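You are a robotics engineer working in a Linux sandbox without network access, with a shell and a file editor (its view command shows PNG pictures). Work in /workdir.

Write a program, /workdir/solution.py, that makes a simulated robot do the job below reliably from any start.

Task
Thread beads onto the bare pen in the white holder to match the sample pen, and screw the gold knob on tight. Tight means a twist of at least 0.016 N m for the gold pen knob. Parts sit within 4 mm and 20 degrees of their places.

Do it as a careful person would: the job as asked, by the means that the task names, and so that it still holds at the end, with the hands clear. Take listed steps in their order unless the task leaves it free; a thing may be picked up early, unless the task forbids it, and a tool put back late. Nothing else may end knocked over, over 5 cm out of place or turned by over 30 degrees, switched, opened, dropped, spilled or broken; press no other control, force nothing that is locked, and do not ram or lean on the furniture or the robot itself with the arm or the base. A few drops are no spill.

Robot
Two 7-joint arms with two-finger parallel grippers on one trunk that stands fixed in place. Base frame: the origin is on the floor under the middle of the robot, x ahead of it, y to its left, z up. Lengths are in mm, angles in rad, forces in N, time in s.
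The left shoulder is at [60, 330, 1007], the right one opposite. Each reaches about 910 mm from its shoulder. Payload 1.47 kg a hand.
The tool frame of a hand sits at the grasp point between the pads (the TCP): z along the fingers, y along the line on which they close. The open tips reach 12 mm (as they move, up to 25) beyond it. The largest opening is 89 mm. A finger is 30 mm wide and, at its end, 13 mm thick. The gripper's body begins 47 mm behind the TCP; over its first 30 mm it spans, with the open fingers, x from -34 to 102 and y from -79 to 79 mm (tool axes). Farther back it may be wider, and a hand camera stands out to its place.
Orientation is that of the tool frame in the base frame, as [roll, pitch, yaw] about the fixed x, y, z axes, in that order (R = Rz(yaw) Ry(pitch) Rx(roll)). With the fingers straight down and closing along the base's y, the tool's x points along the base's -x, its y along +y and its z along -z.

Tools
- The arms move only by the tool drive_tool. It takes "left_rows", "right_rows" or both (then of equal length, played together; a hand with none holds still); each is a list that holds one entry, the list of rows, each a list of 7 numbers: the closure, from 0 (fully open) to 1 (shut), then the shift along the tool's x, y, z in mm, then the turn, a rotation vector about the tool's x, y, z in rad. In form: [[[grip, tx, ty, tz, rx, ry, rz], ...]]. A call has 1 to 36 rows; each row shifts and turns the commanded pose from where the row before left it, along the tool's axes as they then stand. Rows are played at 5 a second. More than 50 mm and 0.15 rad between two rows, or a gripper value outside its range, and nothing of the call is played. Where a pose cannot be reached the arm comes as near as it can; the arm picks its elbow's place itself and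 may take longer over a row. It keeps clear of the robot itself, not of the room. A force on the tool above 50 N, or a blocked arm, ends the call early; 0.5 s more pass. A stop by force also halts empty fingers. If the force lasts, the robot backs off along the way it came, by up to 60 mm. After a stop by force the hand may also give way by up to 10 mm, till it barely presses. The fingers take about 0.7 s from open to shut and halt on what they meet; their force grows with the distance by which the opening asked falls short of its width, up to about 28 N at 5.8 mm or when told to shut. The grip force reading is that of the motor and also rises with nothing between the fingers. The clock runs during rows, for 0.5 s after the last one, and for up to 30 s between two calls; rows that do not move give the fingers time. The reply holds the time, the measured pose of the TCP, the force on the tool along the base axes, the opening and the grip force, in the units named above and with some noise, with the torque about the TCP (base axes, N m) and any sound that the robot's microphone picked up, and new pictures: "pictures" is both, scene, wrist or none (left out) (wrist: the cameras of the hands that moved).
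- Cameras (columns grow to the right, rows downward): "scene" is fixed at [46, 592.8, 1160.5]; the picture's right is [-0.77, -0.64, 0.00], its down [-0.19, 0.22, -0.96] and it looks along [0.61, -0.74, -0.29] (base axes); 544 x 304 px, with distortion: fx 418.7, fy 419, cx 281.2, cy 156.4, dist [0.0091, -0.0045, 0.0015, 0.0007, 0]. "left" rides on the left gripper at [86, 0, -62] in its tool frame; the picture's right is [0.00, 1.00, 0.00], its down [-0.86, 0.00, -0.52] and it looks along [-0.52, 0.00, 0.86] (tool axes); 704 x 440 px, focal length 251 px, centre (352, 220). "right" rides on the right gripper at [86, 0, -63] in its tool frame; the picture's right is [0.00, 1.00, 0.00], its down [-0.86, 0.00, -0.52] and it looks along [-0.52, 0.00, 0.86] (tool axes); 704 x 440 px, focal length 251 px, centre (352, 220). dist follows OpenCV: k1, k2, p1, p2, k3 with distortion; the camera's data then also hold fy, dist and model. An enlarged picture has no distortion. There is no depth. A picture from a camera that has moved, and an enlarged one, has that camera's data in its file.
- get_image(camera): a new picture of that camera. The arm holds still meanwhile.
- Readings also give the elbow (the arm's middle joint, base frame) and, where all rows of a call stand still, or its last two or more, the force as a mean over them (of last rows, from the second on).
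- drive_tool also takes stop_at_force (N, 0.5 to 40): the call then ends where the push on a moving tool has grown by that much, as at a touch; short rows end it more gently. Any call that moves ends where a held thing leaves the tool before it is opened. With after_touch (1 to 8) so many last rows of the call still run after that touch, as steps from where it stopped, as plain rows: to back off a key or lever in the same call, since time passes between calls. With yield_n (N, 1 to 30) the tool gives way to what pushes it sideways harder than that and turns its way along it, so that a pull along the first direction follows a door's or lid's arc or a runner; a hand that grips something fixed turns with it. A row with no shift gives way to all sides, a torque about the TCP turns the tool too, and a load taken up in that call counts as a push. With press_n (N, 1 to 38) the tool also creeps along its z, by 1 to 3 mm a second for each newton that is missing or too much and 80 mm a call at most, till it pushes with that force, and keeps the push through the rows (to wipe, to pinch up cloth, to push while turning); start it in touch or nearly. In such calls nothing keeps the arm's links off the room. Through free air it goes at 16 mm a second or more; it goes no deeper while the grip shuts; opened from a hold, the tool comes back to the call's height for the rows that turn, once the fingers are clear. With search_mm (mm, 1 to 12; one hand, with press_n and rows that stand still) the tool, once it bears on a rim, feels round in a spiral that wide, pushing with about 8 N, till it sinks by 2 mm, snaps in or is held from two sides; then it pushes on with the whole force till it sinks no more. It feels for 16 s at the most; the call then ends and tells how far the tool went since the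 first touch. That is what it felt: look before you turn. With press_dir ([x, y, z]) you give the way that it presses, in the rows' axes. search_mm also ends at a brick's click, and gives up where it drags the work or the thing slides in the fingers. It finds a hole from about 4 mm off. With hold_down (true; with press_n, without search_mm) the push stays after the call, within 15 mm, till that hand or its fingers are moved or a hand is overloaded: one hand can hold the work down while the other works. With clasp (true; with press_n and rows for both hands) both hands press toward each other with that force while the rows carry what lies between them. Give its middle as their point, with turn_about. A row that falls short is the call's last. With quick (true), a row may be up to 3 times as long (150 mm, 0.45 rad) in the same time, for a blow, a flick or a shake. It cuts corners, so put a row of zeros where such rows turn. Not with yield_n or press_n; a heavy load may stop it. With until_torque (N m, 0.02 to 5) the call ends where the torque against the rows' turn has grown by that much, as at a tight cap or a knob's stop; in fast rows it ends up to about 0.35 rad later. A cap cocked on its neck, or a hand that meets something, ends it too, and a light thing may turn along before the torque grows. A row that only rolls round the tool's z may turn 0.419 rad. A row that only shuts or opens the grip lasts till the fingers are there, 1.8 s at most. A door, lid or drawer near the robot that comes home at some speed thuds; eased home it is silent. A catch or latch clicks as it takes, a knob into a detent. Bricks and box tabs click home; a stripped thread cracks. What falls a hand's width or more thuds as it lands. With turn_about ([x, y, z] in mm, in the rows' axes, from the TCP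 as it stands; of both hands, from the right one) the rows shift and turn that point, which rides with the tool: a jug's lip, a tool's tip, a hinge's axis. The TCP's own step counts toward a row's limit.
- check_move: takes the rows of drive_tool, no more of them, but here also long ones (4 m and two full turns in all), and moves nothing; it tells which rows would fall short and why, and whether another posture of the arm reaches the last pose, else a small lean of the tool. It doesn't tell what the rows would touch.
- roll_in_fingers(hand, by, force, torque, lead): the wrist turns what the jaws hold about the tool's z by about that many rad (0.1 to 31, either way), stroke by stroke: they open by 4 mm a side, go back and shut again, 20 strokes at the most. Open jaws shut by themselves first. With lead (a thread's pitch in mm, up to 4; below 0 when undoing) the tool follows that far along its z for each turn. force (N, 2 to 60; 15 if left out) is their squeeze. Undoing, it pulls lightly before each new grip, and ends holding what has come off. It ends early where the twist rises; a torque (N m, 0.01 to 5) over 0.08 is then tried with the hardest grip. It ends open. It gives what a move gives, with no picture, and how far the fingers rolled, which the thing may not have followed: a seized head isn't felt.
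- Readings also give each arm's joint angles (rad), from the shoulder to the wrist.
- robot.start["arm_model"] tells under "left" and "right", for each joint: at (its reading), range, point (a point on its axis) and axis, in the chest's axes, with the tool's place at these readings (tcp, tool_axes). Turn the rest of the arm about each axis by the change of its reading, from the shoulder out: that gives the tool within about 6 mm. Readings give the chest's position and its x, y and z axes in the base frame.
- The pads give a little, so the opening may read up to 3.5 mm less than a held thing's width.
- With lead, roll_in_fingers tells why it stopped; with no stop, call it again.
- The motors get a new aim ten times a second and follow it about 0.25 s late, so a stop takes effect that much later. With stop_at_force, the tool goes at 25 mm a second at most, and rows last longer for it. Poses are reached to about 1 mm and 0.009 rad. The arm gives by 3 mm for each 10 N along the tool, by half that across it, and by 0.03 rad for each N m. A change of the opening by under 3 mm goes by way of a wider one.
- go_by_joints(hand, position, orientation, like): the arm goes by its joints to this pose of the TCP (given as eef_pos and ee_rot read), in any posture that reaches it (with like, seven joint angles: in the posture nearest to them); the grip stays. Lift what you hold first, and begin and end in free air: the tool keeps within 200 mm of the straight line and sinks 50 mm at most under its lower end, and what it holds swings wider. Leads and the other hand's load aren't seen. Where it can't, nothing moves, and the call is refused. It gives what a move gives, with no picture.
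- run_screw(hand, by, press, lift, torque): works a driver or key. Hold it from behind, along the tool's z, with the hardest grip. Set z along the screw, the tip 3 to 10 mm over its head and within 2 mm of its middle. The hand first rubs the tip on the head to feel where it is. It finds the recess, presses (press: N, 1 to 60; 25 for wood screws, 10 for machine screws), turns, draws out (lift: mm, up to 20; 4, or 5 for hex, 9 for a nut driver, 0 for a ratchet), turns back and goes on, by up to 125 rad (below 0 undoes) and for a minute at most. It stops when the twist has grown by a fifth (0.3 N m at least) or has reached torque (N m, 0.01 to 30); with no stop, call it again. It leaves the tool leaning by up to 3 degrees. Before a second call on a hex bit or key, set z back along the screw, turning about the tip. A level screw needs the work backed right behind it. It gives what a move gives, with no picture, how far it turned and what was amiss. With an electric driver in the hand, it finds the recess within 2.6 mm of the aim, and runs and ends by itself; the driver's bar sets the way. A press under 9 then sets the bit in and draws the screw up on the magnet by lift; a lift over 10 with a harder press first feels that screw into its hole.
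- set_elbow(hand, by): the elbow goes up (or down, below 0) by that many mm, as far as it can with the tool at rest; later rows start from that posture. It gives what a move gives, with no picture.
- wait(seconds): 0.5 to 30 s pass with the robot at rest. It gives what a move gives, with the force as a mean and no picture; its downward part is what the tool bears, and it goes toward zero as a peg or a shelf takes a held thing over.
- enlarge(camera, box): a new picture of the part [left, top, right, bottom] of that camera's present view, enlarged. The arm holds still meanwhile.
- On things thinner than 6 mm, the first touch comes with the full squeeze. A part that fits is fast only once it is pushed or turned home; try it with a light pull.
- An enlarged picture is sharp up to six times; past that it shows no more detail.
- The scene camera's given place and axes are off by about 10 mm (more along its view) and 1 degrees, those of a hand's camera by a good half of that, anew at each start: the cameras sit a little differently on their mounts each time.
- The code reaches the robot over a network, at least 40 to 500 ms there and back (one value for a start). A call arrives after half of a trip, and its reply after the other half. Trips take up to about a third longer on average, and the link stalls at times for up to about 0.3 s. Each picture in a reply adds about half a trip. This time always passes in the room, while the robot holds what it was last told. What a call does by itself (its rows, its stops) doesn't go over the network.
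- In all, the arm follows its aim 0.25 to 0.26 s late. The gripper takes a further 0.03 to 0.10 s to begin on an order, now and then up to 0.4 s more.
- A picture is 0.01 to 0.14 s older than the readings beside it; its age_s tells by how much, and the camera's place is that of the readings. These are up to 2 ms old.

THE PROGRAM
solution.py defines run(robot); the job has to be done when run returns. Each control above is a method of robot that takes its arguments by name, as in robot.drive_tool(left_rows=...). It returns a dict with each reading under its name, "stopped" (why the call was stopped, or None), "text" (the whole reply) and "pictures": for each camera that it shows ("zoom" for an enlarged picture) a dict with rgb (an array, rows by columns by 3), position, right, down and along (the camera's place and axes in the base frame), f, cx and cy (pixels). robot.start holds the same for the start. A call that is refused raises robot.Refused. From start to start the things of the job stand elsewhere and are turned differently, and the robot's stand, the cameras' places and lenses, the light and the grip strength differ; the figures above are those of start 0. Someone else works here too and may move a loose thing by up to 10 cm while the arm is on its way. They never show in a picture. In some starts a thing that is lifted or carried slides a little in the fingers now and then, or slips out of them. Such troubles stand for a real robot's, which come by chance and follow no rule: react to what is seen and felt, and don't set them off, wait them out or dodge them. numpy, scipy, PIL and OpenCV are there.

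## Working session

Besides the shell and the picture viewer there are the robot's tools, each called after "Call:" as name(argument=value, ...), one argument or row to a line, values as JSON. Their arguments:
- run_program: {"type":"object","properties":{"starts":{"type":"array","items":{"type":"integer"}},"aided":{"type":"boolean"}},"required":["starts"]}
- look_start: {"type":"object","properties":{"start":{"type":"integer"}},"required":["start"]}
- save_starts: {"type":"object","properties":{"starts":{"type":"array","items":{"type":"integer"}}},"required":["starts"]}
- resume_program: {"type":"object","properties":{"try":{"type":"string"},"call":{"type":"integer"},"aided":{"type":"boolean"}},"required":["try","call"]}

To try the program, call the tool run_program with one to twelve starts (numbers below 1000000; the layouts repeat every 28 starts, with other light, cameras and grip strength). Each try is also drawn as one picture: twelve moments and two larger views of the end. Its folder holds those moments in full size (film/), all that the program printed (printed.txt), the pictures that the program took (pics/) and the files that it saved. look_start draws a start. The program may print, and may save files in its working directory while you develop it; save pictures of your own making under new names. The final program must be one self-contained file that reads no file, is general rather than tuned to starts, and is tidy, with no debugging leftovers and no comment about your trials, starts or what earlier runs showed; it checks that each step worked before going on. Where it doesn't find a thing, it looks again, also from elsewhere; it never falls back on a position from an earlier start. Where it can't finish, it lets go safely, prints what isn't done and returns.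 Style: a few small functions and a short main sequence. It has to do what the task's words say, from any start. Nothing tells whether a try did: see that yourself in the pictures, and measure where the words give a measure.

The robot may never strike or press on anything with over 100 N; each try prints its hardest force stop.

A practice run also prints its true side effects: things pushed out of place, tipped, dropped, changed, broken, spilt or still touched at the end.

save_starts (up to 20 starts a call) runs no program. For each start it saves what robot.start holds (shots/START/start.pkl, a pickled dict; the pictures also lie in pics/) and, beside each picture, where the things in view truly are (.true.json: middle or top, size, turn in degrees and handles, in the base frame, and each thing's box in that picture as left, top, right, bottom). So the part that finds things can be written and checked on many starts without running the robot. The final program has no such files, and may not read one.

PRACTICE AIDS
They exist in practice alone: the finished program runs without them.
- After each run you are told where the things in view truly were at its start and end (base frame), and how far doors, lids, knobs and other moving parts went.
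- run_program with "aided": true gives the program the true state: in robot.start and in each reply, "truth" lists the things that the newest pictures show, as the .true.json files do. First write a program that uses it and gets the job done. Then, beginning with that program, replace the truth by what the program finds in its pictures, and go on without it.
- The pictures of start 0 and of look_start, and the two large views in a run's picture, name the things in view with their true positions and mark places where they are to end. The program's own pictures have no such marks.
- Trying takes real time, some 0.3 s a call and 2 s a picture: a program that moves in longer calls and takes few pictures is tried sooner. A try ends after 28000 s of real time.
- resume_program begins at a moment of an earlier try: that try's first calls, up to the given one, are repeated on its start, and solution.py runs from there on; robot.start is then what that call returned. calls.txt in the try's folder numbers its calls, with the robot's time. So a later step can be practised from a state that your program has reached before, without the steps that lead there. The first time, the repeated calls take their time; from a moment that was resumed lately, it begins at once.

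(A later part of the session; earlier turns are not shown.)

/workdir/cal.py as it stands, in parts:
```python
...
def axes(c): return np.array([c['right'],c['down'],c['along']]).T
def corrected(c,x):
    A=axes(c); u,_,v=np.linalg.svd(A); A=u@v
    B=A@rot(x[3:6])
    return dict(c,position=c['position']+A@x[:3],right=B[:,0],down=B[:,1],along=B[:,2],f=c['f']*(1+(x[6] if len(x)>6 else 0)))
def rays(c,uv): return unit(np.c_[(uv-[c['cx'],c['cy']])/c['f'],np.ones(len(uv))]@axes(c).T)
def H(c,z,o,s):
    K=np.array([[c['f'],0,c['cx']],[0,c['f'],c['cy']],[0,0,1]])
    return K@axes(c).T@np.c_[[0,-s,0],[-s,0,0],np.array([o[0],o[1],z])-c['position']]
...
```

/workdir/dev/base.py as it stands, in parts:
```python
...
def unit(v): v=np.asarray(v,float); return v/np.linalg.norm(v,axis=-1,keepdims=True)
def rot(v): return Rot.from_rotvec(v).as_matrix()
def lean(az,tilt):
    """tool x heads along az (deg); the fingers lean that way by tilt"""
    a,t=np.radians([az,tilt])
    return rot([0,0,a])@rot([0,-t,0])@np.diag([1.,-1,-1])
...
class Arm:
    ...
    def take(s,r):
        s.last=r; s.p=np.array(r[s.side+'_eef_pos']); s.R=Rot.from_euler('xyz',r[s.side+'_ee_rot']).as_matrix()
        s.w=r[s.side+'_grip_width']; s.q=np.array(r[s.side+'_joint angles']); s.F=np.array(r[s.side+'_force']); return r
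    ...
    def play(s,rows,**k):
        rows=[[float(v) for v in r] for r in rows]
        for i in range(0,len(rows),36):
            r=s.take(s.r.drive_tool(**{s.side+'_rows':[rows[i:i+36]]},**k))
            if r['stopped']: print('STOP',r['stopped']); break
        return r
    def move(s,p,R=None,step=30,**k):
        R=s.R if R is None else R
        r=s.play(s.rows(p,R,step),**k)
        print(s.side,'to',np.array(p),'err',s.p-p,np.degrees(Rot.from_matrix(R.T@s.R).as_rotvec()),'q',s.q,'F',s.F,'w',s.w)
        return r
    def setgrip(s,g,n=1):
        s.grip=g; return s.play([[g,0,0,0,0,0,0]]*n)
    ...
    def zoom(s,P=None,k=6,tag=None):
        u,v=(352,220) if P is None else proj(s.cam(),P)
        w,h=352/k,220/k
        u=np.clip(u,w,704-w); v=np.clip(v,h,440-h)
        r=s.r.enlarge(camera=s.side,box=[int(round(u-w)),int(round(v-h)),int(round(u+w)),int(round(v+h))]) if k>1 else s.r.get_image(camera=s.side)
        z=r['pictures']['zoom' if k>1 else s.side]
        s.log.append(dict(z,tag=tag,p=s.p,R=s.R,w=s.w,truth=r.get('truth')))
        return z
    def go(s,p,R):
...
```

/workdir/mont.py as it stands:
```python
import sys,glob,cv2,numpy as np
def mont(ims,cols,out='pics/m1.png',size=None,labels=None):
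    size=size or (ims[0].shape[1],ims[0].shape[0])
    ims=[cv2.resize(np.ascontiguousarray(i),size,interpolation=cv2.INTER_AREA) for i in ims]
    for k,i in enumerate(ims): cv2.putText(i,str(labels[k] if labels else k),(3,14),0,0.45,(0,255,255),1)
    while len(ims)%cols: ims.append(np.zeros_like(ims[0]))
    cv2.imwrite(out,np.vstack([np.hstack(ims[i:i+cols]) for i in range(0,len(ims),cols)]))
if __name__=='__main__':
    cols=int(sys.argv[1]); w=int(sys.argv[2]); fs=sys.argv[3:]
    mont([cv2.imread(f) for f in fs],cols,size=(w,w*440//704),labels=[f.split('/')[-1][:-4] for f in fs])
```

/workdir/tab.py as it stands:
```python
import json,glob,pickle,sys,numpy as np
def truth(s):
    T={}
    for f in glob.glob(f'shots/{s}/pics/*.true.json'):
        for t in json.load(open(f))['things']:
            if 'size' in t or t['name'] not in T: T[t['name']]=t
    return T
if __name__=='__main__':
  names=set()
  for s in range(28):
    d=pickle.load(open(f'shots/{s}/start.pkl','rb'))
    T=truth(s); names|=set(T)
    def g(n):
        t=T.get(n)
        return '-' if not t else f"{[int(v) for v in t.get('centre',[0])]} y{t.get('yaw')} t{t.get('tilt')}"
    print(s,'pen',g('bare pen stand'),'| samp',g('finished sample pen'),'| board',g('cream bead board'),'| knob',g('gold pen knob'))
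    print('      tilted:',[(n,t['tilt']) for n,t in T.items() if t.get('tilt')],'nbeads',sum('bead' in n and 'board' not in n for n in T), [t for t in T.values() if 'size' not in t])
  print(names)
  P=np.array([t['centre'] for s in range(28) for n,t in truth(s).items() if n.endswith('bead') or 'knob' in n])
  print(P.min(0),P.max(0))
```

View /workdir/pics/m1.png

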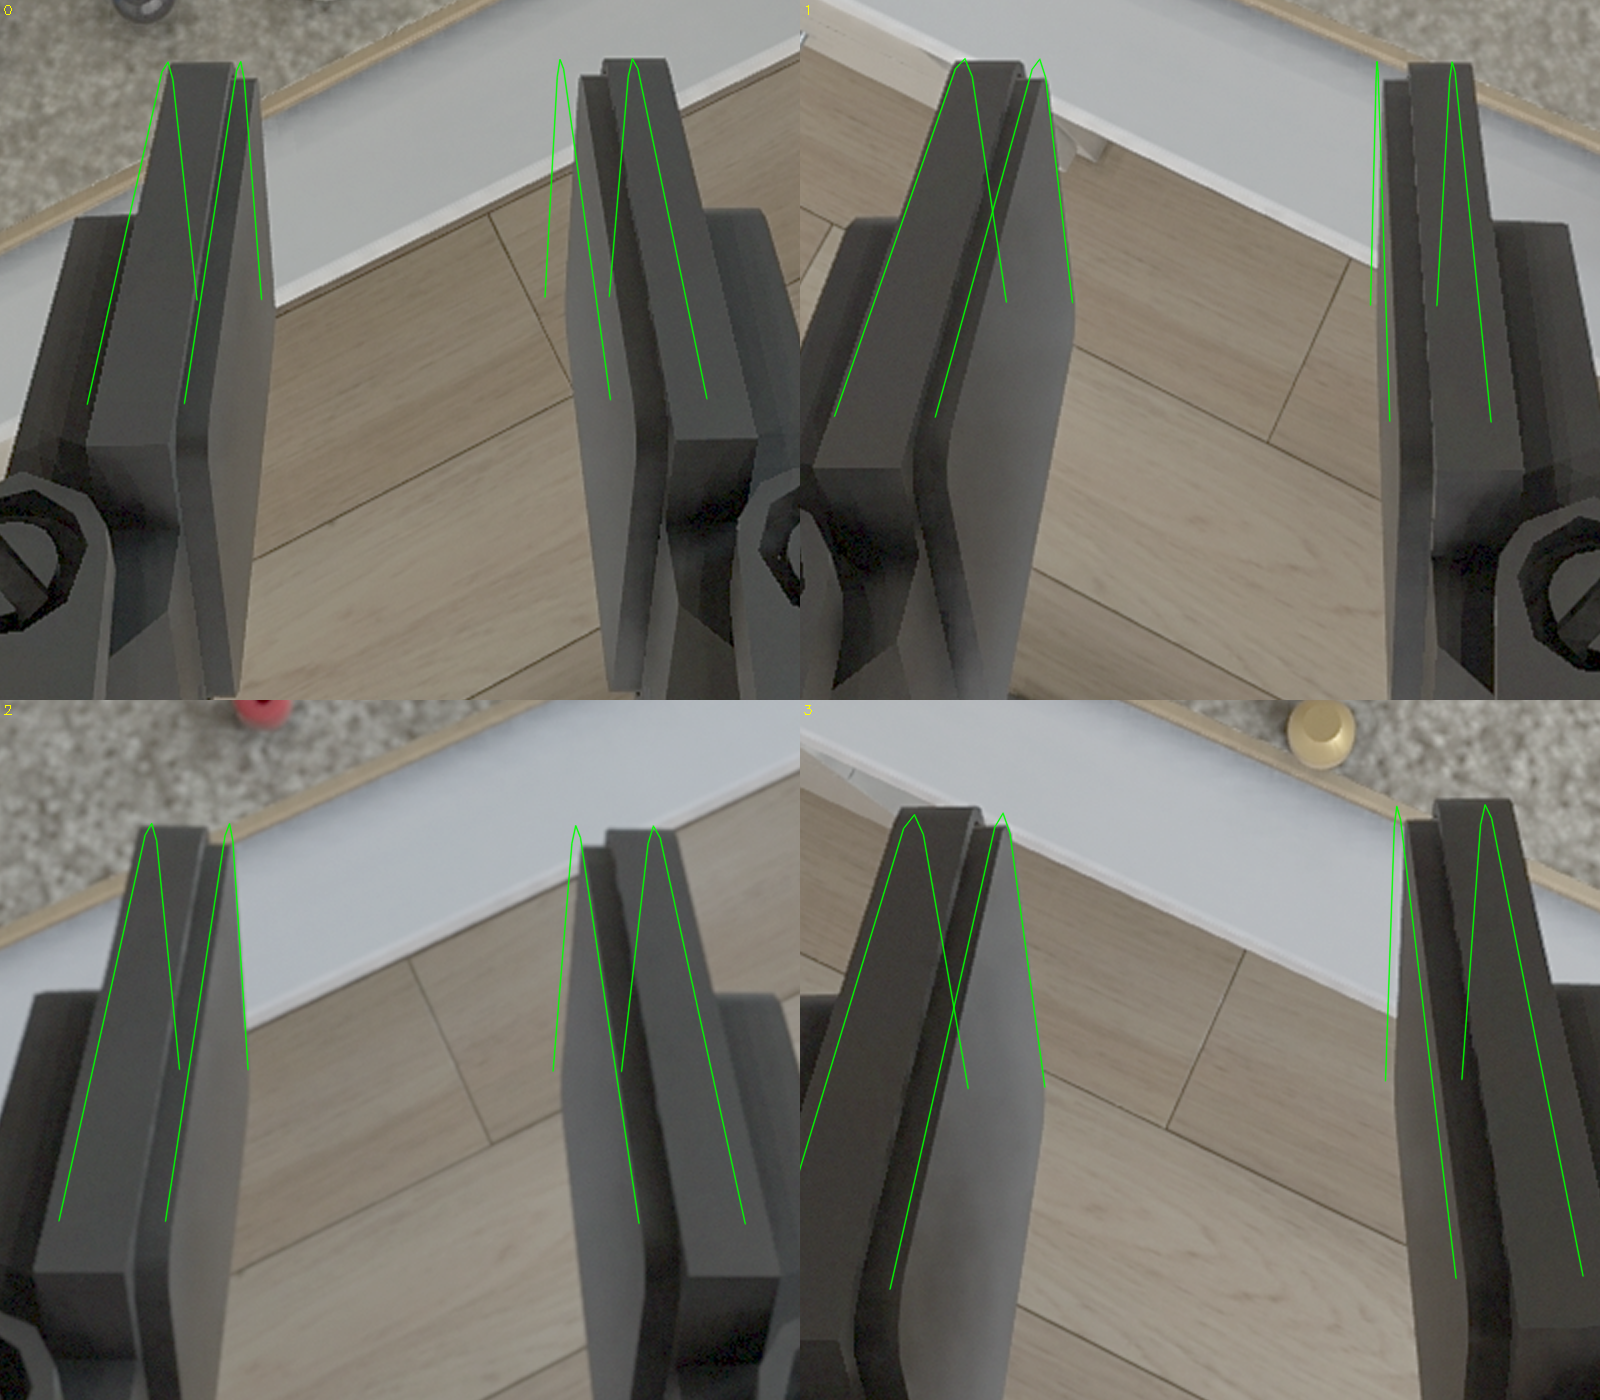

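```bash
cd /workdir; cat > dev/e4.py <<'E'
def run(robot):
    a=Arm(robot,'left'); b=Arm(robot,'right')
    b.go([380,-480,1080],lean(0,10))
    a.go([600,100,1000],lean(-20,30)); a.grip=.7
    poses=[(600,100,900,-20,30),(640,100,900,-20,30),(600,60,900,-20,30),(600,100,860,-20,30),(620,120,900,-60,30),(600,80,900,20,30),(640,80,900,-20,10),(570,120,900,-20,50),(620,80,900,-90,15),(620,80,900,60,15)]
    for i,(x,y,z,az,t) in enumerate(poses):
        p=np.array([x,y,z]); R=lean(az,t)
        a.play(a.rows(p,R)+[[a.grip,0,0,0,0,0,0]]*2,pictures='none')
        print(a.side,a.p-p,a.q)
        for k in range(2 if i in(0,4) else 1):
            if k: a.take(robot.wait(seconds=3))
            z=robot.enlarge(camera=a.side,box=[132,0,572,275])
            a.log.append(dict(z['pictures']['zoom'],p=a.p,R=a.R,w=a.w,side=a.side))
    a.zoom(a.p+a.R@[0,0,15],3,tag='fingers')
    a.move([640,300,900],lean(0,0))
    for g,t in((.7,0),(.7,15),(.7,30),(.7,45),(.85,0),(.5,0),(0,0)):
        R=lean(0,t); a.grip=g
        a.move([640,300,786 if g else 772],R)
        rows=a.rows(a.p-[0,0,18],R,step=.51)
        r=a.play(rows,stop_at_force=2.5)
        print(g,a.w,t,'touch',a.p,a.F,r['stopped'])
        a.take(robot.wait(seconds=1)); print(a.p,a.F)
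        a.move(a.p+[0,0,30])
    print(r['text'])
    pickle.dump([a.log],open('log.pkl','wb'))
E
cat dev/base.py dev/e4.py > solution.py; python3 -c "
from tab import *
for n,t in truth(13).items(): print(n,t['centre'])"
```

```text
bare pen stand [576.0, -164.0, 844.0]
blue hexagon bead [500.0, 41.0, 763.0]
white round bead [617.0, -73.0, 764.0]
purple flower bead [595.0, 30.0, 762.0]
green cube bead [567.0, 82.0, 756.0]
red barrel bead [649.0, -106.0, 764.0]
yellow star bead [450.0, -249.0, 760.0]
pink round bead [483.0, 113.0, 757.0]
gold pen knob [648.0, -140.0, 766.0]
finished sample pen [607.0, -259.0, 849.0]
black round bead [507.0, -21.0, 765.0]
cream bead board [561.0, -126.0, 754.0]
orange cube bead [566.0, -74.0, 764.0]
```

Call:
run_program(
  starts=[13],
)

```text
start 13: the program ran to its end; ended at 115 s after 56 calls; force stops 0; side effects: none; picture: runs/011_start13/film.png
truly, at the start (base frame, mm): bare pen stand middle [576.0, -164.0, 844.0], turned -93.0 degrees; blue hexagon bead middle [500.0, 41.0, 763.0], turned -92.0 degrees; white round bead middle [617.0, -73.0, 764.0], turned 91.0 degrees; purple flower bead middle [595.0, 30.0, 762.0], turned 45.0 degrees; green cube bead middle [567.0, 82.0, 756.0], turned 172.0 degrees; red barrel bead middle [649.0, -106.0, 764.0], turned -127.0 degrees; yellow star bead middle [450.0, -249.0, 760.0], turned 89.0 degrees; pink round bead middle [483.0, 113.0, 757.0], turned 48.0 degrees; gold pen knob middle [648.0, -140.0, 766.0], turned 179.0 degrees; finished sample pen middle [607.0, -259.0, 849.0], turned -93.0 degrees; black round bead middle [507.0, -21.0, 765.0], turned -70.0 degrees; cream bead board middle [561.0, -126.0, 754.0], turned -93.0 degrees; orange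 cube bead middle [566.0, -74.0, 764.0], turned 22.0 degrees
truly, at the end (base frame, mm): bare pen stand middle [576.0, -164.0, 844.0], turned -93.0 degrees; blue hexagon bead middle [500.0, 41.0, 763.0], turned -92.0 degrees; white round bead middle [617.0, -73.0, 764.0], turned 91.0 degrees; purple flower bead middle [595.0, 30.0, 762.0], turned 45.0 degrees; green cube bead middle [567.0, 82.0, 756.0], turned 172.0 degrees; red barrel bead middle [649.0, -106.0, 764.0], turned -127.0 degrees; yellow star bead middle [450.0, -249.0, 760.0], turned 89.0 degrees; pink round bead middle [483.0, 113.0, 757.0], turned 48.0 degrees; gold pen knob middle [648.0, -140.0, 766.0], turned 179.0 degrees; top left drawer middle [628.0, 290.0, 624.0], slid to 0.0 (shut 0.0, open 360.0); face cloth middle [803.0, 370.0, 753.0]; swatch card middle [750.0, 123.0, 751.0], turned -86.0 degrees; black round bead middle [507.0, -21.0, 765.0], turned -70.0 degrees; tumbler middle [1000.0, 250.0, 796.0], turned -90.0 degrees; middle left drawer middle [624.0, 290.0, 430.0], slid to 0.0 (shut 0.0, open 360.0); sponge middle [1000.0, 420.0, 766.0]
truly, parts that move: top left drawer slides from 0 (shut) to 360 (open) mm: 0 at the start, 0 to 0 on the way, 0 at the end; middle left drawer slides from 0 (shut) to 360 (open) mm: 0 at the start, 0 to 0 on the way, 0 at the end
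line, as far along as the tool got
[641.9 299.8 778.6] [-0.1  0.7  1.9]
left to [641.9 299.8 808.6] err [ 0.  -0.7  0.1] [-0.   -0.06  0.  ] q [-0.49  0.68  0.65  1.72 -0.5   0.93  0.37] F [0.3 0.2 0. ] w 13.8
left to [640 300 786] err [-1.2 -1.3  0.1] [-0.26 -0.    0.11] q [-0.48  0.7   0.63  1.75 -0.52  0.87  0.38] F [ 0.3  1.1 -0.2] w 44.8
STOP stopped in row 22 (left hand): the force on the tool changed by as much as was asked; the commanded pose now lies on the row's line, as far along as the tool got
0.5 44.8 0 touch [639.9 299.7 777. ] [-0.5 -0.4  0.8] stopped in row 22 (left hand): the force on the tool changed by as much as was asked; the commanded pose now lies on the row's line, as far along as the tool got
[640.  299.6 777. ] [-0.2  0.1  0.9]
left to [640.  299.6 807. ] err [-1.3 -0.1 -1. ] [ 0.47  0.17 -0.11] q [-0.49  0.66  0.64  1.75 -0.5   0.9   0.37] F [0.4 1.  0.3] w 44.8
left to [640 300 772] err [1.9 0.2 0.2] [-0.21 -0.29 -0.  ] q [-0.46  0.73  0.6   1.73 -0.52  0.85  0.38] F [ 0. -1.  0.] w 88.7
STOP stopped in row 17 (left hand): the force on the tool changed by as much as was asked; the commanded pose now lies on the row's line, as far along as the tool got
0 88.7 0 touch [642.1 300.  765.9] [1.3 0.8 1.1] stopped in row 17 (left hand): the force on the tool changed by as much as was asked; the commanded pose now lies on the row's line, as far along as the tool got
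[642.  300.1 765.9] [0.4 0.5 1.2]
left to [642.  300.1 795.9] err [ 0.   1.  -0.2] [ 0.11 -0.06 -0.11] q [-0.47  0.69  0.62  1.72 -0.49  0.89  0.36] F [ 0.4 -0.8  0.8] w 88.7
time_s: 112.1
left_eef_pos: [642.1, 300.0, 765.9]
left_ee_rot: [3.138, 0.004, 0.0]
left_force: [1.3, 0.8, 1.1]
left_moment: [0.0, -0.03, 0.03]
left_grip_width: 88.7
left_gripper_force: 0.5
left_joint angles: [-0.452, 0.745, 0.592, 1.726, -0.529, 0.84, 0.38]
left_elbow: [277.7, 403.8, 1193.2]
right_eef_pos: [379.9, -480.1, 1079.7]
right_ee_rot: [-3.14, -0.173, 0.002]
right_force: [-0.1, -0.3, -0.3]
right_moment: [0.04, 0.01, 0.0]
right_grip_width: 88.8
right_gripper_force: 0.0
right_joint angles: [-1.084, -0.625, 0.428, 2.253, 0.368, 1.347, -0.775]
right_elbow: [18.2, -203.5, 1273.7]
left joints allow a turn about the tool's z of: [3.665, -3.491]
chest position: [0.1, 0.0, 1006.7]
chest axes: [[1.0, 0.0, 0.0], [0.0, 1.0, 0.0], [0.0, 0.0, 1.0]]
stopped in row 17 (left hand): the force on the tool changed by as much as was asked; the commanded pose now lies on the row's line, as far along as the tool got
```

```bash
cd /workdir; grep touch runs/011_start13/printed.txt | cut -c1-80; head -12 runs/011_start13/printed.txt; cat > cal3.py <<'E'
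from cal import *
import cal
log=pickle.load(open('runs/011_start13/log.pkl','rb'))[0][:-1]
for v in log: print(v['position'],v['p'],v['age_s'])
# two pictures at one pose
for i in (0,5):
    a,b=[cv2.cvtColor(v['rgb'],cv2.COLOR_RGB2GRAY).astype(np.float32)[:350] for v in log[i:i+2]]
    print('shift',cv2.phaseCorrelate(a,b))
V=[log[i] for i in (1,2,3,4,6,7,8,9,10,11)]
sift=cv2.SIFT_create(1500,contrastThreshold=0.015); F=[]
for c in V:
    h=H(c,758,(850,400),0.6)
    g=cv2.cvtColor(c['rgb'],cv2.COLOR_RGB2GRAY)
    o=cv2.warpPerspective(g,h,(1000,660),flags=cv2.INTER_CUBIC|cv2.WARP_INVERSE_MAP)
    k,d=sift.detectAndCompute(o,None)
    xy=np.array([p.pt for p in k]); F.append((xy,d,cv2.perspectiveTransform(xy[None],h)[0]))
M=[]
for i,j in itertools.combinations(range(len(V)),2):
    m=np.array([(a.queryIdx,a.trainIdx) for a,b in cv2.BFMatcher().knnMatch(F[i][1],F[j][1],k=2) if a.distance<.7*b.distance])
    m=m[np.linalg.norm(F[i][0][m[:,0]]-F[j][0][m[:,1]],axis=1)<60]
    m=m[np.random.permutation(len(m))[:80]]
    M.append((i,j,F[i][2][m[:,0]],F[j][2][m[:,1]]))
def res(x,free=0,pts=False):
    C=[corrected(c,x[:7]) for c in V]
    if free:
        for k,c in enumerate(C):
            e=x[7+6*k:13+6*k]; Q=rot(e[3:]/250); c['position']=c['position']+e[:3]
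            for n in('right','down','along'): c[n]=Q@c[n]
    out=[];P=[]
    for i,j,a,b in M:
        ra,rb=rays(C[i],a),rays(C[j],b); n=np.cross(ra,rb); d=C[j]['position']-C[i]['position']
        out.append(unit(n)@d)
        P.append(C[i]['position']+ra*((np.cross(d,rb)*n).sum(1)/(n*n).sum(1))[:,None])
    if pts: return np.vstack(P)
    return np.concatenate(out+([x[7:]*.15] if free else []))
x=np.zeros(7)
for fs in(3,.2): x=least_squares(res,x,loss='cauchy',f_scale=fs,x_scale=[1,1,1,.003,.003,.003,.003]).x
print(x[:3],np.degrees(x[3:6]),x[6]*100,np.median(abs(res(x)))); P=res(x,0,1); print(np.median(P[abs(P[:,2]-758)<4,2]))
x=least_squares(res,np.r_[x,np.zeros(60)],args=(1,),loss='cauchy',f_scale=.2,x_scale=[1,1,1,.003,.003,.003,.003]+[1]*60).x
print(x[:3],np.degrees(x[3:6]),x[6]*100,np.median(abs(res(x,1)))); print(x[7:].reshape(-1,6)); P=res(x,1,1); print(np.median(P[abs(P[:,2]-758)<4,2]))
E
python3 cal3.py
```

```text
0.7 26.8 0 touch [640.3 301.6 778.2] [-1.2 -0.4  0.7] stopped in row 19 (left ha
0.7 26.8 15 touch [640.9 298.2 777.9] [-1.   0.2  0.7] stopped in row 19 (left h
0.7 26.8 30 touch [640.2 299.4 779.3] [-0.7  0.3  0.3] stopped in row 18 (left h
0.7 26.8 45 touch [640.  299.2 778.4] [ 0.3 -0.1  0.4] stopped in row 16 (left h
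0.85 13.8 0 touch [641.9 299.9 778.6] [-0.6 -0.9  1.9] stopped in row 22 (left h
0.5 44.8 0 touch [639.9 299.7 777. ] [-0.5 -0.4  0.8] stopped in row 22 (left ha
0 88.7 0 touch [642.1 300.  765.9] [1.3 0.8 1.1] stopped in row 17 (left hand): 
right go [ 380 -480 1080] err [ 0.1 -0.2 -0.4] [ 0.05 -0.09 -0.11] q [-1.09 -0.62  0.43  2.25  0.37  1.35 -0.78] like [-0.44 -0.3   0.    1.5   0.    0.8  -0.44] 4.9 [19.2, -197.5, 1277.3]
left go [ 600  100 1000] err [-0.4  0.4 -0.4] [-0.   -0.32 -0.35] q [ 0.58  0.06 -0.17  2.09 -0.04  0.48  0.1 ] like [0.4  0.3  0.   1.5  0.   0.8  0.05] 8.7 [118.2, 299.4, 1295.9]
left [ 1.6  0.9 -1. ] [ 0.56  0.22 -0.15  2.21 -0.02  0.18  0.07]
left [ 0.2 -0.1  0.3] [ 0.48  0.32 -0.1   2.05  0.05  0.25 -0.01]
left [-1.4 -0.9  1.6] [ 0.65  0.26 -0.19  2.14 -0.08  0.22  0.21]
left [0.2 1.  0.6] [ 0.52  0.3  -0.12  2.23  0.    0.09  0.07]
left [ 0.4 -0.4 -1.2] [-0.26  0.35  0.59  2.03  0.39  0.47 -1.11]
left [ 0.4 -1.3  0.2] [ 0.85  0.32 -0.35  1.98 -0.54  0.58  1.29]
left [0.  0.5 0.3] [ 0.41  0.48 -0.    1.65 -0.02  0.84  0.07]
left [-0.1  1.3 -0.5] [ 0.98  0.23 -0.64  2.54 -0.2  -0.47  0.28]
left [-1.3 -0.8 -0.8] [-0.54  0.9   1.23  1.61 -0.68  1.09 -0.8 ]
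left [1.9 0.3 0.2] [ 0.08  0.61  0.57  1.49 -0.63  1.2   1.88]
Still running in the background as job /tmp/bash_jobs.1000/1a8317f41508 (pid 1790).
```

```bash
cd /workdir; kill -- -$(cat /tmp/bash_jobs.1000/1a8317f41508/pid); cat /tmp/bash_jobs.1000/1a8317f41508/stdout | tail -22; python3 - <<'E'
import numpy as np,time,cv2,scipy
print(np.__version__,cv2.__version__,scipy.__version__)
a=np.random.rand(3000,67); t=time.time(); np.linalg.svd(a,full_matrices=False); print(time.time()-t)
t=time.time()
for i in range(1000): np.cross(a[:80,:3],a[:80,3:6])
print(time.time()-t)
a=np.random.rand(2000000); t=time.time(); np.sqrt(a*a+1); print(time.time()-t)
E
env | grep -i thread; uptime
```

```text
0.7 26.8 0 touch [640.3 301.6 778.2] [-1.2 -0.4  0.7] stopped in row 19 (left ha
0.7 26.8 15 touch [640.9 298.2 777.9] [-1.   0.2  0.7] stopped in row 19 (left h
0.7 26.8 30 touch [640.2 299.4 779.3] [-0.7  0.3  0.3] stopped in row 18 (left h
0.7 26.8 45 touch [640.  299.2 778.4] [ 0.3 -0.1  0.4] stopped in row 16 (left h
0.85 13.8 0 touch [641.9 299.9 778.6] [-0.6 -0.9  1.9] stopped in row 22 (left h
0.5 44.8 0 touch [639.9 299.7 777. ] [-0.5 -0.4  0.8] stopped in row 22 (left ha
0 88.7 0 touch [642.1 300.  765.9] [1.3 0.8 1.1] stopped in row 17 (left hand): 
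right go [ 380 -480 1080] err [ 0.1 -0.2 -0.4] [ 0.05 -0.09 -0.11] q [-1.09 -0.62  0.43  2.25  0.37  1.35 -0.78] like [-0.44 -0.3   0.    1.5   0.    0.8  -0.44] 4.9 [19.2, -197.5, 1277.3]
left go [ 600  100 1000] err [-0.4  0.4 -0.4] [-0.   -0.32 -0.35] q [ 0.58  0.06 -0.17  2.09 -0.04  0.48  0.1 ] like [0.4  0.3  0.   1.5  0.   0.8  0.05] 8.7 [118.2, 299.4, 1295.9]
left [ 1.6  0.9 -1. ] [ 0.56  0.22 -0.15  2.21 -0.02  0.18  0.07]
left [ 0.2 -0.1  0.3] [ 0.48  0.32 -0.1   2.05  0.05  0.25 -0.01]
left [-1.4 -0.9  1.6] [ 0.65  0.26 -0.19  2.14 -0.08  0.22  0.21]
left [0.2 1.  0.6] [ 0.52  0.3  -0.12  2.23  0.    0.09  0.07]
left [ 0.4 -0.4 -1.2] [-0.26  0.35  0.59  2.03  0.39  0.47 -1.11]
left [ 0.4 -1.3  0.2] [ 0.85  0.32 -0.35  1.98 -0.54  0.58  1.29]
left [0.  0.5 0.3] [ 0.41  0.48 -0.    1.65 -0.02  0.84  0.07]
left [-0.1  1.3 -0.5] [ 0.98  0.23 -0.64  2.54 -0.2  -0.47  0.28]
left [-1.3 -0.8 -0.8] [-0.54  0.9   1.23  1.61 -0.68  1.09 -0.8 ]
left [1.9 0.3 0.2] [ 0.08  0.61  0.57  1.49 -0.63  1.2   1.88]
2.3.5 4.12.0 1.16.1
0.03948092460632324
0.04991960525512695
0.43828654289245605
 09:52:18 up 43 min,  0 users,  load average: 1.13, 1.01, 0.63
```

```bash
cd /workdir; python3 - <<'E'
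import numpy as np,time
for n in (2000000,2000000,2000000,200000,200000,20000):
    a=np.random.rand(n); t=time.time(); np.sqrt(a*a+1); print(n,time.time()-t)
E
cat > cal3.py <<'E'
from cal import *
log=pickle.load(open('runs/011_start13/log.pkl','rb'))[0][:-1]
for i in (0,5):
    a,b=[cv2.cvtColor(v['rgb'],cv2.COLOR_RGB2GRAY).astype(np.float32)[:350] for v in log[i:i+2]]
    print('shift',cv2.phaseCorrelate(a,b),log[i]['position'],log[i+1]['position'])
V=[log[i] for i in (1,2,3,4,6,7,8,9,10,11)]
sift=cv2.SIFT_create(1500,contrastThreshold=0.015); F=[]
t=time.time()
for c in V:
    h=H(c,758,(850,400),0.6)
    g=cv2.cvtColor(c['rgb'],cv2.COLOR_RGB2GRAY)
    o=cv2.warpPerspective(g,h,(1000,660),flags=cv2.INTER_CUBIC|cv2.WARP_INVERSE_MAP)
    k,d=sift.detectAndCompute(o,None)
    xy=np.array([p.pt for p in k]); uv=cv2.perspectiveTransform(xy[None],h)[0]
    F.append((xy,d,np.c_[(uv-[c['cx'],c['cy']])/c['f'],np.ones(len(uv))]))
print(time.time()-t)
I=[];J=[];A=[];B=[]
for i,j in itertools.combinations(range(len(V)),2):
    m=np.array([(a.queryIdx,a.trainIdx) for a,b in cv2.BFMatcher().knnMatch(F[i][1],F[j][1],k=2) if a.distance<.7*b.distance])
    m=m[np.linalg.norm(F[i][0][m[:,0]]-F[j][0][m[:,1]],axis=1)<60]
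    m=m[np.random.permutation(len(m))[:60]]
    I+=[i]*len(m);J+=[j]*len(m);A+=list(F[i][2][m[:,0]]);B+=list(F[j][2][m[:,1]])
I,J,A,B=map(np.array,(I,J,A,B)); print(time.time()-t,len(I),flush=True)
R0=Rot.from_matrix([axes(c) for c in V]).as_matrix(); p0=np.array([c['position'] for c in V])
def res(x,pts=False):
    R=R0@rot(x[3:6]/250); p=p0+R0@x[:3]
    if len(x)>7: e=x[7:].reshape(-1,6); R=rot(e[:,3:]/250)@R; p=p+e[:,:3]
    k=np.array([1,1,1+x[6]/250])
    ra=np.einsum('nij,nj->ni',R[I],A*k); rb=np.einsum('nij,nj->ni',R[J],B*k); n=np.cross(ra,rb); d=p[J]-p[I]
    if pts: return p[I]+ra*((np.cross(d,rb)*n).sum(1)/(n*n).sum(1))[:,None]
    return np.r_[(unit(n)*d).sum(1),x[7:]*.15]
def gn(x,scales):
    for s in scales:
        r=res(x); Jm=np.array([(res(x+1e-3*e)-r)/1e-3 for e in np.eye(len(x))]).T; w=1/(1+(r/s)**2)
        x=x-np.linalg.solve(Jm.T@(Jm*w[:,None]),Jm.T@(w*r))
    P=res(x,1);print(x[:3],np.degrees(x[3:6]/250),x[6]/2.5,np.median(abs(res(x))),np.median(P[abs(P[:,2]-758)<4,2]),flush=True)
    return x
x=gn(np.zeros(7),[5,3,1,.5,.2,.2,.2])
x=gn(np.r_[x,np.zeros(60)],[.3,.2,.2,.2]); print(x[7:].reshape(-1,6))
E
OMP_NUM_THREADS=1 timeout 200 python3 cal3.py
```

```text
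2000000 0.31359195709228516
2000000 0.017812490463256836
2000000 0.013406515121459961
200000 0.002430438995361328
200000 0.0008921623229980469
20000 0.00011849403381347656
shift ((-0.07936138071215737, 0.250751514295672), 1.064343678980698) [639.3  84.8 996.4] [639.4  84.8 996.4]
shift ((-0.03321827849788406, -0.12231691504155151), 1.0115191688655336) [639.9  81.8 996.1] [639.8  81.8 996.1]
3.2291152477264404
5.381849765777588 2700
[ 1.6   3.49 -1.25] [0.2  0.42 0.1 ] 0.8146344886581209 0.11277278289049024 757.1276488057085
[  6.42  11.55 210.73] [0.33 0.47 0.21] 0.6044541285833686 0.06292866293246081 nan
[[  0.44  -2.36  -0.19  -0.04   0.05  -0.02]
 [-36.59  -1.18  -1.21  -0.02   0.11  -0.01]
 [  3.96  39.91  -2.88   0.04  -0.08   0.05]
 [  3.07  -2.43  38.46  -0.1   -0.23  -0.05]
 [ -2.76  -9.24   0.06  -0.06   0.02   0.02]
 [ -1.25   0.8   -1.18   0.1    0.06   0.  ]
 [  0.37   4.27   1.5    0.08   0.04   0.04]
 [ -1.86 -10.13 -16.81  -0.01   0.07  -0.09]
 [ 13.9    1.06   3.15   0.07  -0.04  -0.01]
 [ -0.28   8.97   1.82  -0.02   0.02   0.02]]
numpy/_core/fromnumeric.py:3860: RuntimeWarning: Mean of empty slice.
  return _methods._mean(a, axis=axis, dtype=dtype,
numpy/_core/_methods.py:144: RuntimeWarning: invalid value encountered in scalar divide
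  ret = ret.dtype.type(ret / rcount)
```

```bash
cd /workdir; python3 - <<'E'
s=open('cal3.py').read()
s=s.replace("return np.r_[(unit(n)*d).sum(1),x[7:]*.15]","ra,rb=unit(ra),unit(rb); return np.r_[350*(np.cross(ra,rb)*d).sum(1)/np.sqrt((np.cross(d,ra)**2+np.cross(d,rb)**2).sum(1)),x[7:]*.15]")
open('cal3.py','w').write(s)
E
OMP_NUM_THREADS=1 timeout 200 python3 cal3.py
```

```text
shift ((-0.07936138071215737, 0.250751514295672), 1.064343678980698) [639.3  84.8 996.4] [639.4  84.8 996.4]
shift ((-0.03321827849788406, -0.12231691504155151), 1.0115191688655336) [639.9  81.8 996.1] [639.8  81.8 996.1]
2.764521598815918
4.6598801612854 2700
[ 1.54  3.27 -1.28] [0.16 0.43 0.12] 0.8648421192308385 0.10581179605365543 757.063954176783
[ 1.92  4.45 -3.04] [0.33 0.36 0.09] 0.8488072828051388 0.03385824722380555 758.9484353876882
[[ 0.14 -0.05  0.14  0.05  0.06 -0.02]
 [ 0.02  0.14  0.11 -0.01  0.05 -0.06]
 [-0.11 -0.1   0.03  0.04 -0.07  0.02]
 [ 0.4  -0.22  0.03  0.16 -0.03 -0.1 ]
 [ 0.01 -0.04  0.01 -0.28 -0.04  0.03]
 [-0.13  0.02 -0.05  0.15 -0.15 -0.04]
 [-0.14  0.22  0.08  0.14  0.48  0.24]
 [-0.17  0.04 -0.19 -0.31 -0.68 -0.14]
 [-0.05  0.01 -0.    0.28  0.14  0.09]
 [ 0.06 -0.01 -0.16 -0.13  0.29 -0.05]]
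```

```bash
cd /workdir; cat >> dev/base.py <<'E'
class CArm(Arm):
    """tracks the commanded pose"""
    def __init__(s,*a): super().__init__(*a); s.cp,s.cR=s.p,s.R
    def go(s,p,R): r=super().go(p,R); s.cp,s.cR=np.array(p,float),R; return r
    def mv(s,p,R=None,step=25,hold=1,**k):
        R=s.cR if R is None else R; p=np.array(p,float)
        r=s.play(s.rows(p,R,step,p0=s.cp,R0=s.cR)+[[s.grip,0,0,0,0,0,0]]*hold,**k)
        if r['stopped']:
            d=unit(p-s.cp); s.cp=s.cp+d*((s.p-s.cp)@d)
        else: s.cp,s.cR=p,R
        print(s.side,'mv',p,'err',s.p-s.cp,np.degrees(Rot.from_matrix(s.cR.T@s.R).as_rotvec()),'F',s.F,'w',s.w,r[s.side+'_gripper_force'],r['time_s'],[l for l in r['text'].split('\n') if 'sound' in l or 'heard' in l or 'reach' in l])
        return r
    def width(s,w):
        r=s.setgrip(float(np.clip(1-w/88.9,0,1))); print('width',w,s.w,r[s.side+'_gripper_force'],s.F,[l for l in r['text'].split('\n') if ':' not in l or 'sound' in l]); return r
E
cat > dev/e5.py <<'E'
def run(robot):
    T={t['name']:t for t in robot.start['truth']}
    A={'left':CArm(robot,'left'),'right':CArm(robot,'right')}
    park=lambda a: a.go([380,480 if a.side=='left' else -480,1080],lean(0,10))
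    park(A['right']); park(A['left'])
    tip=np.array(T['bare pen stand']['centre'])+[0,0,86]
    def pick(a,name,az,t,wd):
        c=np.array(T[name]['centre']); h=T[name]['size'][2]; sup=round(T[name]['foot_top_z'][0]); R=lean(az,t)
        th=np.radians(t); corner=np.array([-15,0,25.])
        fwd=np.array([np.cos(np.radians(az)),np.sin(np.radians(az)),0])
        off=min(8,(h-2)*(1/np.tan(th)-np.tan(th))/2)
        p=np.r_[c[:2],sup+1.2]-fwd*off-R@corner
        a.go(np.r_[p[:2],1010],R); a.width(wd+12)
        a.mv(p+[0,0,12]); a.zoom(c,4); a.mv(p,step=1,stop_at_force=2)
        a.width(wd-4); b=a.R.T@(np.r_[c[:2],sup+h/2]-a.p); b[1]=0; print('in hand',b)
        a.mv(np.r_[p[:2],1010]); a.zoom(a.p+a.R@b,6)
        return b,h
    for name,side,az,t,wd,az2,dep in [('blue hexagon bead','left',-47,25,16,-45,60),('white round bead','right',0,20,14,0,15),('purple flower bead','left',-7,22,19,-45,30),('green cube bead','left',-54,25,13,-45,30),('red barrel bead','left',-25,25,14,-45,25),('yellow star bead','left',-30,22,21,-45,12),('pink round bead','left',-20,25,16,-45,2)]:
        a=A[side]; b,h=pick(a,name,az,t,wd); R=lean(az2,t)
        p=tip-R@b
        a.mv(np.r_[p[:2],1010],R)
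        a.mv(p+[0,0,h/2+3]); a.zoom(tip,6)
        a.mv(p+[0,0,-min(dep,h/2+3)],step=.6,stop_at_force=2); a.zoom(tip,6)
        if dep>h/2+3: a.mv(p-[0,0,dep],step=3,stop_at_force=3)
        a.width(wd+10); a.zoom(tip-[0,0,40],2)
        r=a.mv(np.r_[p[:2],1010]); 
        r=robot.get_image(camera='scene'); print([(t['name'],t['centre'],t['tilt'],t['yaw']) for t in r['truth'] if t['name'] in(name,'bare pen stand')])
        if name[:4] in('blue','whit','pink'): park(a)
    a=A['right']
    a.go([600,-250,1010],lean(40,60)); a.zoom(tip-[0,0,50],3)
    pickle.dump([a.log for a in A.values()],open('log.pkl','wb'))
E
cat dev/base.py dev/e5.py > solution.py
```

```text
(no output)
```

Call:
run_program(
  starts=[1],
  aided=true,
)

```text
start 1: the program crashed; ended at 168 s after 95 calls; force stops 0; side effects: none; picture: runs/012_start1/film.png
truly, at the start (base frame, mm): bare pen stand middle [613.0, -194.0, 844.0], turned -5.0 degrees; blue hexagon bead middle [587.0, -37.0, 763.0], turned -47.0 degrees; white round bead middle [664.0, -289.0, 756.0], turned 151.0 degrees; purple flower bead middle [616.0, 218.0, 754.0], turned -97.0 degrees; green cube bead middle [740.0, 194.0, 756.0], turned -54.0 degrees; red barrel bead middle [758.0, 32.0, 764.0], turned 159.0 degrees; yellow star bead middle [765.0, -18.0, 762.0], turned -12.0 degrees; pink round bead middle [591.0, 155.0, 757.0], turned -128.0 degrees; gold pen knob middle [732.0, -104.0, 766.0], turned 120.0 degrees; black round bead middle [617.0, 22.0, 765.0], turned -68.0 degrees; orange cube bead middle [677.0, -29.0, 764.0], turned 24.0 degrees; cream bead board middle [674.0, -82.0, 754.0], turned -91.0 degrees; finished sample pen middle [724.0, -213.0, 849.0], turned -91.0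 degrees
truly, at the end (base frame, mm): bare pen stand middle [612.0, -194.0, 844.0], turned -5.0 degrees; blue hexagon bead middle [612.0, -194.0, 847.0], turned -44.0 degrees; white round bead middle [613.0, -193.0, 859.0], turned 140.0 degrees; purple flower bead middle [613.0, -193.0, 869.0], turned -138.0 degrees; green cube bead middle [703.0, 229.0, 756.0], turned -57.0 degrees; red barrel bead middle [612.0, -194.0, 880.0], turned -140.0 degrees; yellow star bead middle [765.0, -18.0, 762.0], turned -12.0 degrees; pink round bead middle [591.0, 155.0, 757.0], turned -128.0 degrees; gold pen knob middle [732.0, -104.0, 766.0], turned 120.0 degrees; finished sample pen middle [724.0, -213.0, 849.0], turned -91.0 degrees; cream bead board middle [674.0, -82.0, 754.0], turned -91.0 degrees; orange cube bead middle [677.0, -29.0, 764.0], turned 24.0 degrees; black round bead middle [617.0, 22.0, 765.0], turned -68.0 degrees; purple exercise book middle [930.0, -108.0, 760.0], turned -85.0 degrees; lower puzzle magazine middle [943.0, -131.0, 752.0], turned -87.0 degrees; colourful sticker magazine middle [951.0, -135.0, 756.0], turned -87.0 degrees
truly, parts that move: top left drawer slides from 0 (shut) to 360 (open) mm: 0 at the start, 0 to 0 on the way, 0 at the end; middle left drawer slides from 0 (shut) to 360 (open) mm: 0 at the start, 0 to 0 on the way, 0 at the end
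1.5   0.    0.8  -0.03] 138.5 [272.6, 242.9, 1197.3]
width 26 26.1 0.0 [0.1 0.1 0.6] []
left mv [753.49  34.1  800.2 ] err [ 0.01  0.4  -0.9 ] [-0.17 -0.13 -0.07] F [-0.3 -0.6  0. ] w 26.1 0.0 141.9 []
left mv [753.49  34.1  788.2 ] err [-1.19 -0.1   0.8 ] [-0.17 -0.13 -0.07] F [ 0.3  0.2 -0.5] w 26.1 0.1 145.5 []
width 10 13.7 9.0 [-0.1 -0.3  1.5] []
in hand [-5.06  0.   24.78]
left mv [ 753.49   34.1  1010.  ] err [-0.49 -1.2  -1.5 ] [-0.12 -0.02 -0.07] F [ 0.6  0.9 -0.2] w 13.7 9.1 150.7 []
left mv [ 608.84 -189.84 1010.  ] err [-0.94 -0.06  0.1 ] [-0.07 -0.08  0.08] F [ 0.5  1.  -0.4] w 13.7 8.9 153.8 []
left mv [ 608.84 -189.84  964.1 ] err [-1.54  1.14  0.9 ] [-0.07 -0.08  0.08] F [ 0.1  0.5 -0.6] w 13.7 9.2 155.0 []
left mv [ 608.84 -189.84  945.1 ] err [-1.54  1.44  0.  ] [-0.07 -0.08  0.08] F [ 1.4 -0.7 -0.6] w 13.7 9.2 162.4 []
left mv [ 608.84 -189.84  929.6 ] err [-1.94  1.34  0.9 ] [-0.07 -0.08  0.08] F [ 0.7 -1.7  0.3] w 13.7 9.1 164.6 []
width 24 24.5 0.0 [-1.  -0.3  0.8] []
left mv [ 608.84 -189.84 1010.  ] err [-2.34  3.04  0.4 ] [-0.07 -0.08  0.08] F [0.7 0.4 0. ] w 24.0 0.1 167.4 []
[('bare pen stand', [612.0, -194.0, 844.0], 0, -5.0), ('red barrel bead', [612.0, -194.0, 880.0], 0, -140.0)]
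Traceback (most recent call last):
  File "solution.py", line 90, in run
    a=A[side]; b,h=pick(a,name,az,t,wd); R=lean(az2,t)
                   ~~~~^^^^^^^^^^^^^^^^
  File "solution.py", line 84, in pick
    a.go(np.r_[p[:2],1010],R); a.width(wd+12)
    ~~~~^^^^^^^^^^^^^^^^^^^^^
  File "solution.py", line 61, in go
    def go(s,p,R): r=super().go(p,R); s.cp,s.cR=np.array(p,float),R; return r
                     ~~~~~~~~~~^^^^^
  File "solution.py", line 55, in go
    r=s.take(s.r.go_by_joints(hand=s.side,position=[float(v) for v in p],orientation=[float(v) for v in Rot.from_matrix(R).as_euler('xyz')],like=[float(v) for v in like]))
             ~~~~~~~~~~~~~~~~^^^^^^^^^^^^^^^^^^^^^^^^^^^^^^^^^^^^^^^^^^^^^^^^^^^^^^^^^^^^^^^^^^^^^^^^^^^^^^^^^^^^^^^^^^^^^^^^^^^^^^^^^^^^^^^^^^^^^^^^^^^^^^^^^^^^^^^^^^^^^
Refused: it found no way there; nothing moved
```

```bash
cd /workdir; d=$(ls -d runs/*/ | tail -1); grep -v ' go ' $d/printed.txt | cut -c1-190 | head -48; python3 mont.py 5 340 $(ls $d/pics/*zoom.png | grep -v 000_)
```

```text
width 28 27.5 0.0 [0.  0.3 0.1] []
left mv [583.92 -33.69 800.2 ] err [-1.32  0.29 -0.3 ] [-0.25 -0.08  0.09] F [ 0.4 -0.3  0.3] w 27.5 0.1 13.7 []
left mv [583.92 -33.69 788.2 ] err [-0.32  0.49 -0.3 ] [-0.25 -0.08  0.09] F [-0.1 -0.8  0.1] w 27.5 0.1 17.3 []
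width 12 18.0 12.3 [-0.2 -1.  -0.4] []
in hand [-5.83  0.   24.31]
left mv [ 583.92  -33.69 1010.  ] err [-0.52  0.59 -0.7 ] [-0.25 -0.08  0.09] F [-0.4  0.1 -0.1] w 18.0 11.6 21.5 []
left mv [ 609.47 -190.47 1010.  ] err [-0.97  1.17 -0.3 ] [-0.2   0.21 -0.02] F [ 0.  -0.1  0.2] w 18.0 11.7 23.9 []
left mv [ 609.47 -190.47  962.99] err [-0.37  0.07  0.91] [-0.08  0.21 -0.02] F [ 0.5 -0.1 -0.2] w 18.0 11.4 25.1 []
left mv [ 609.47 -190.47  945.99] err [ 0.23 -0.13  1.41] [-0.08  0.21 -0.02] F [-0.4  0.4  1. ] w 18.0 12.5 31.9 []
left mv [ 609.47 -190.47  894.49] err [-0.37 -0.03  1.61] [-0.08  0.21 -0.02] F [ 1.6 -0.3  0.5] w 18.0 11.9 36.4 []
width 26 26.3 0.0 [-0.9 -1.  -1.2] []
left mv [ 609.47 -190.47 1010.  ] err [ 0.33 -1.23  0.7 ] [-0.13  0.21  0.08] F [ 0.2 -0.1  0.3] w 26.3 0.1 39.4 []
[('bare pen stand', [613.0, -194.0, 844.0], 0, -5.0), ('blue hexagon bead', [613.0, -194.0, 847.0], 0, -44.0)]
width 26 25.9 0.1 [0.5 1.5 0. ] []
right mv [ 661.54 -289.    791.82] err [-0.84 -0.4   0.98] [ 0.05 -0.    0.11] F [-0.2 -0.2  0.7] w 25.9 0.1 49.6 []
right mv [ 661.54 -289.    779.82] err [ 0.46 -0.4  -0.52] [ 0.05 -0.    0.11] F [-0.9  0.1  0.8] w 25.9 0.1 53.2 []
width 10 14.0 11.5 [-0.7 -0.8  0.8] []
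in hand [-6.09  0.   22.58]
right mv [ 661.54 -289.   1010.  ] err [ 0.86  0.4  -0.2 ] [ 0.05 -0.    0.11] F [-0.1 -0.5 -0.7] w 14.0 11.2 57.0 []
right mv [ 611. -194. 1010.] err [ 3.   0.2 -0.3] [ 0.05 -0.    0.11] F [-0.4  0.6 -0.9] w 14.0 11.7 59.0 []
right mv [ 611.  -194.   962.3] err [ 1.8  0.5 -0.6] [ 0.05 -0.    0.11] F [-0.4  0.4  0.1] w 14.0 11.6 60.2 []
right mv [ 611.  -194.   944.3] err [0.1 0.2 1.4] [ 0.05 -0.    0.11] F [0.7 0.7 0.2] w 14.0 11.3 67.4 []
right mv [ 611.  -194.   938.3] err [-0.1 -0.6  1.1] [ 0.05 -0.    0.11] F [-0.4 -0.3 -0.6] w 14.0 11.9 68.9 []
width 24 23.3 0.1 [0.  0.5 0.7] []
right mv [ 611. -194. 1010.] err [-0.9 -0.8  1.5] [ 0.05 -0.    0.11] F [-0.2  0.7  0.3] w 23.3 0.2 71.7 []
[('bare pen stand', [613.0, -194.0, 844.0], 0, -5.0), ('white round bead', [613.0, -194.0, 859.0], 0, 140.0)]
width 31 30.9 0.1 [-0.2  0.5  0. ] []
left mv [613.31 218.33 792.  ] err [ 0.59  0.77 -1.4 ] [ 0.03 -0.23 -0.01] F [-0.6  0.7  0.1] w 30.9 0.0 79.5 []
left mv [613.31 218.33 780.  ] err [ 0.59 -0.13 -1.1 ] [ 0.03 -0.23 -0.01] F [ 0.  -0.5  0.3] w 30.9 0.1 83.0 []
width 15 19.4 10.1 [ 0.1  0.7 -0.2] []
in hand [-7.26  0.   23.59]
left mv [ 613.31  218.33 1010.  ] err [ 0.99 -0.43 -1.1 ] [-0.03  0.   -0.01] F [-0.2  0.1  0. ] w 19.4 10.2 86.8 []
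left mv [ 611.51 -192.51 1010.  ] err [ 0.19  0.11 -2.  ] [-0.08  0.29 -0.02] F [-0.6 -0.6  0.3] w 19.4 9.3 91.2 []
left mv [ 611.51 -192.51  962.09] err [-0.01 -0.09 -1.49] [-0.06  0.23 -0.07] F [-0.5 -0.2 -0.2] w 19.4 9.9 92.4 []
left mv [ 611.51 -192.51  947.09] err [ 0.39 -0.39  0.41] [-0.1   0.23  0.03] F [-1.2  0.4  0.2] w 19.4 9.7 98.6 []
left mv [ 611.51 -192.51  924.59] err [0.59 0.11 0.41] [-0.1   0.29  0.03] F [-0.9 -0.4 -0.3] w 19.4 10.1 101.3 []
width 29 28.5 0.0 [-0.2  0.  -0.5] []
left mv [ 611.51 -192.51 1010.  ] err [0.29 0.21 0.  ] [-0.06  0.12 -0.07] F [-1.4  0.1 -0.5] w 28.5 0.0 104.3 []
[('bare pen stand', [613.0, -194.0, 844.0], 0, -5.0), ('purple flower bead', [614.0, -195.0, 869.0], 0, -137.0)]
width 25 24.6 0.2 [0.3 0.4 0.2] []
left mv [737.08 198.02 792.2 ] err [-1.78 -1.52 -0.3 ] [-0.28 -0.08 -0.08] F [-0.8 -0.7 -0.6] w 24.6 0.1 111.3 []
left mv [737.08 198.02 780.2 ] err [-0.38  0.38  0.9 ] [-0.28 -0.08 -0.08] F [ 0.4 -0.1  0. ] w 24.6 0.1 114.9 []
width 9 9.1 0.0 [ 0.1 -0.2 -0.2] []
in hand [-5.38  0.   24.63]
left mv [ 737.08  198.02 1010.  ] err [-0.78  2.08 -0.6 ] [-0.03 -0.02 -0.13] F [-0.3 -0.2  0.6] w 9.3 0.0 118.8 []
left mv [ 609.09 -190.09 1010.  ] err [-0.79 -0.71  0.9 ] [ 0.22 -0.08 -0.02] F [ 0.5  0.8 -0.4] w 9.3 0.1 123.5 []
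left mv [ 609.09 -190.09  964.09] err [-0.19 -0.21 -0.59] [ 0.22 -0.08 -0.02] F [ 0.6 -0.1 -0.1] w 9.3 0.0 124.7 []
left mv [ 609.09 -190.09  945.09] err [-2.29  1.99  1.01] [ 0.22 -0.08 -0.02] F [-0.1  0.1 -0.8] w 9.3 0.0 132.1 []
```

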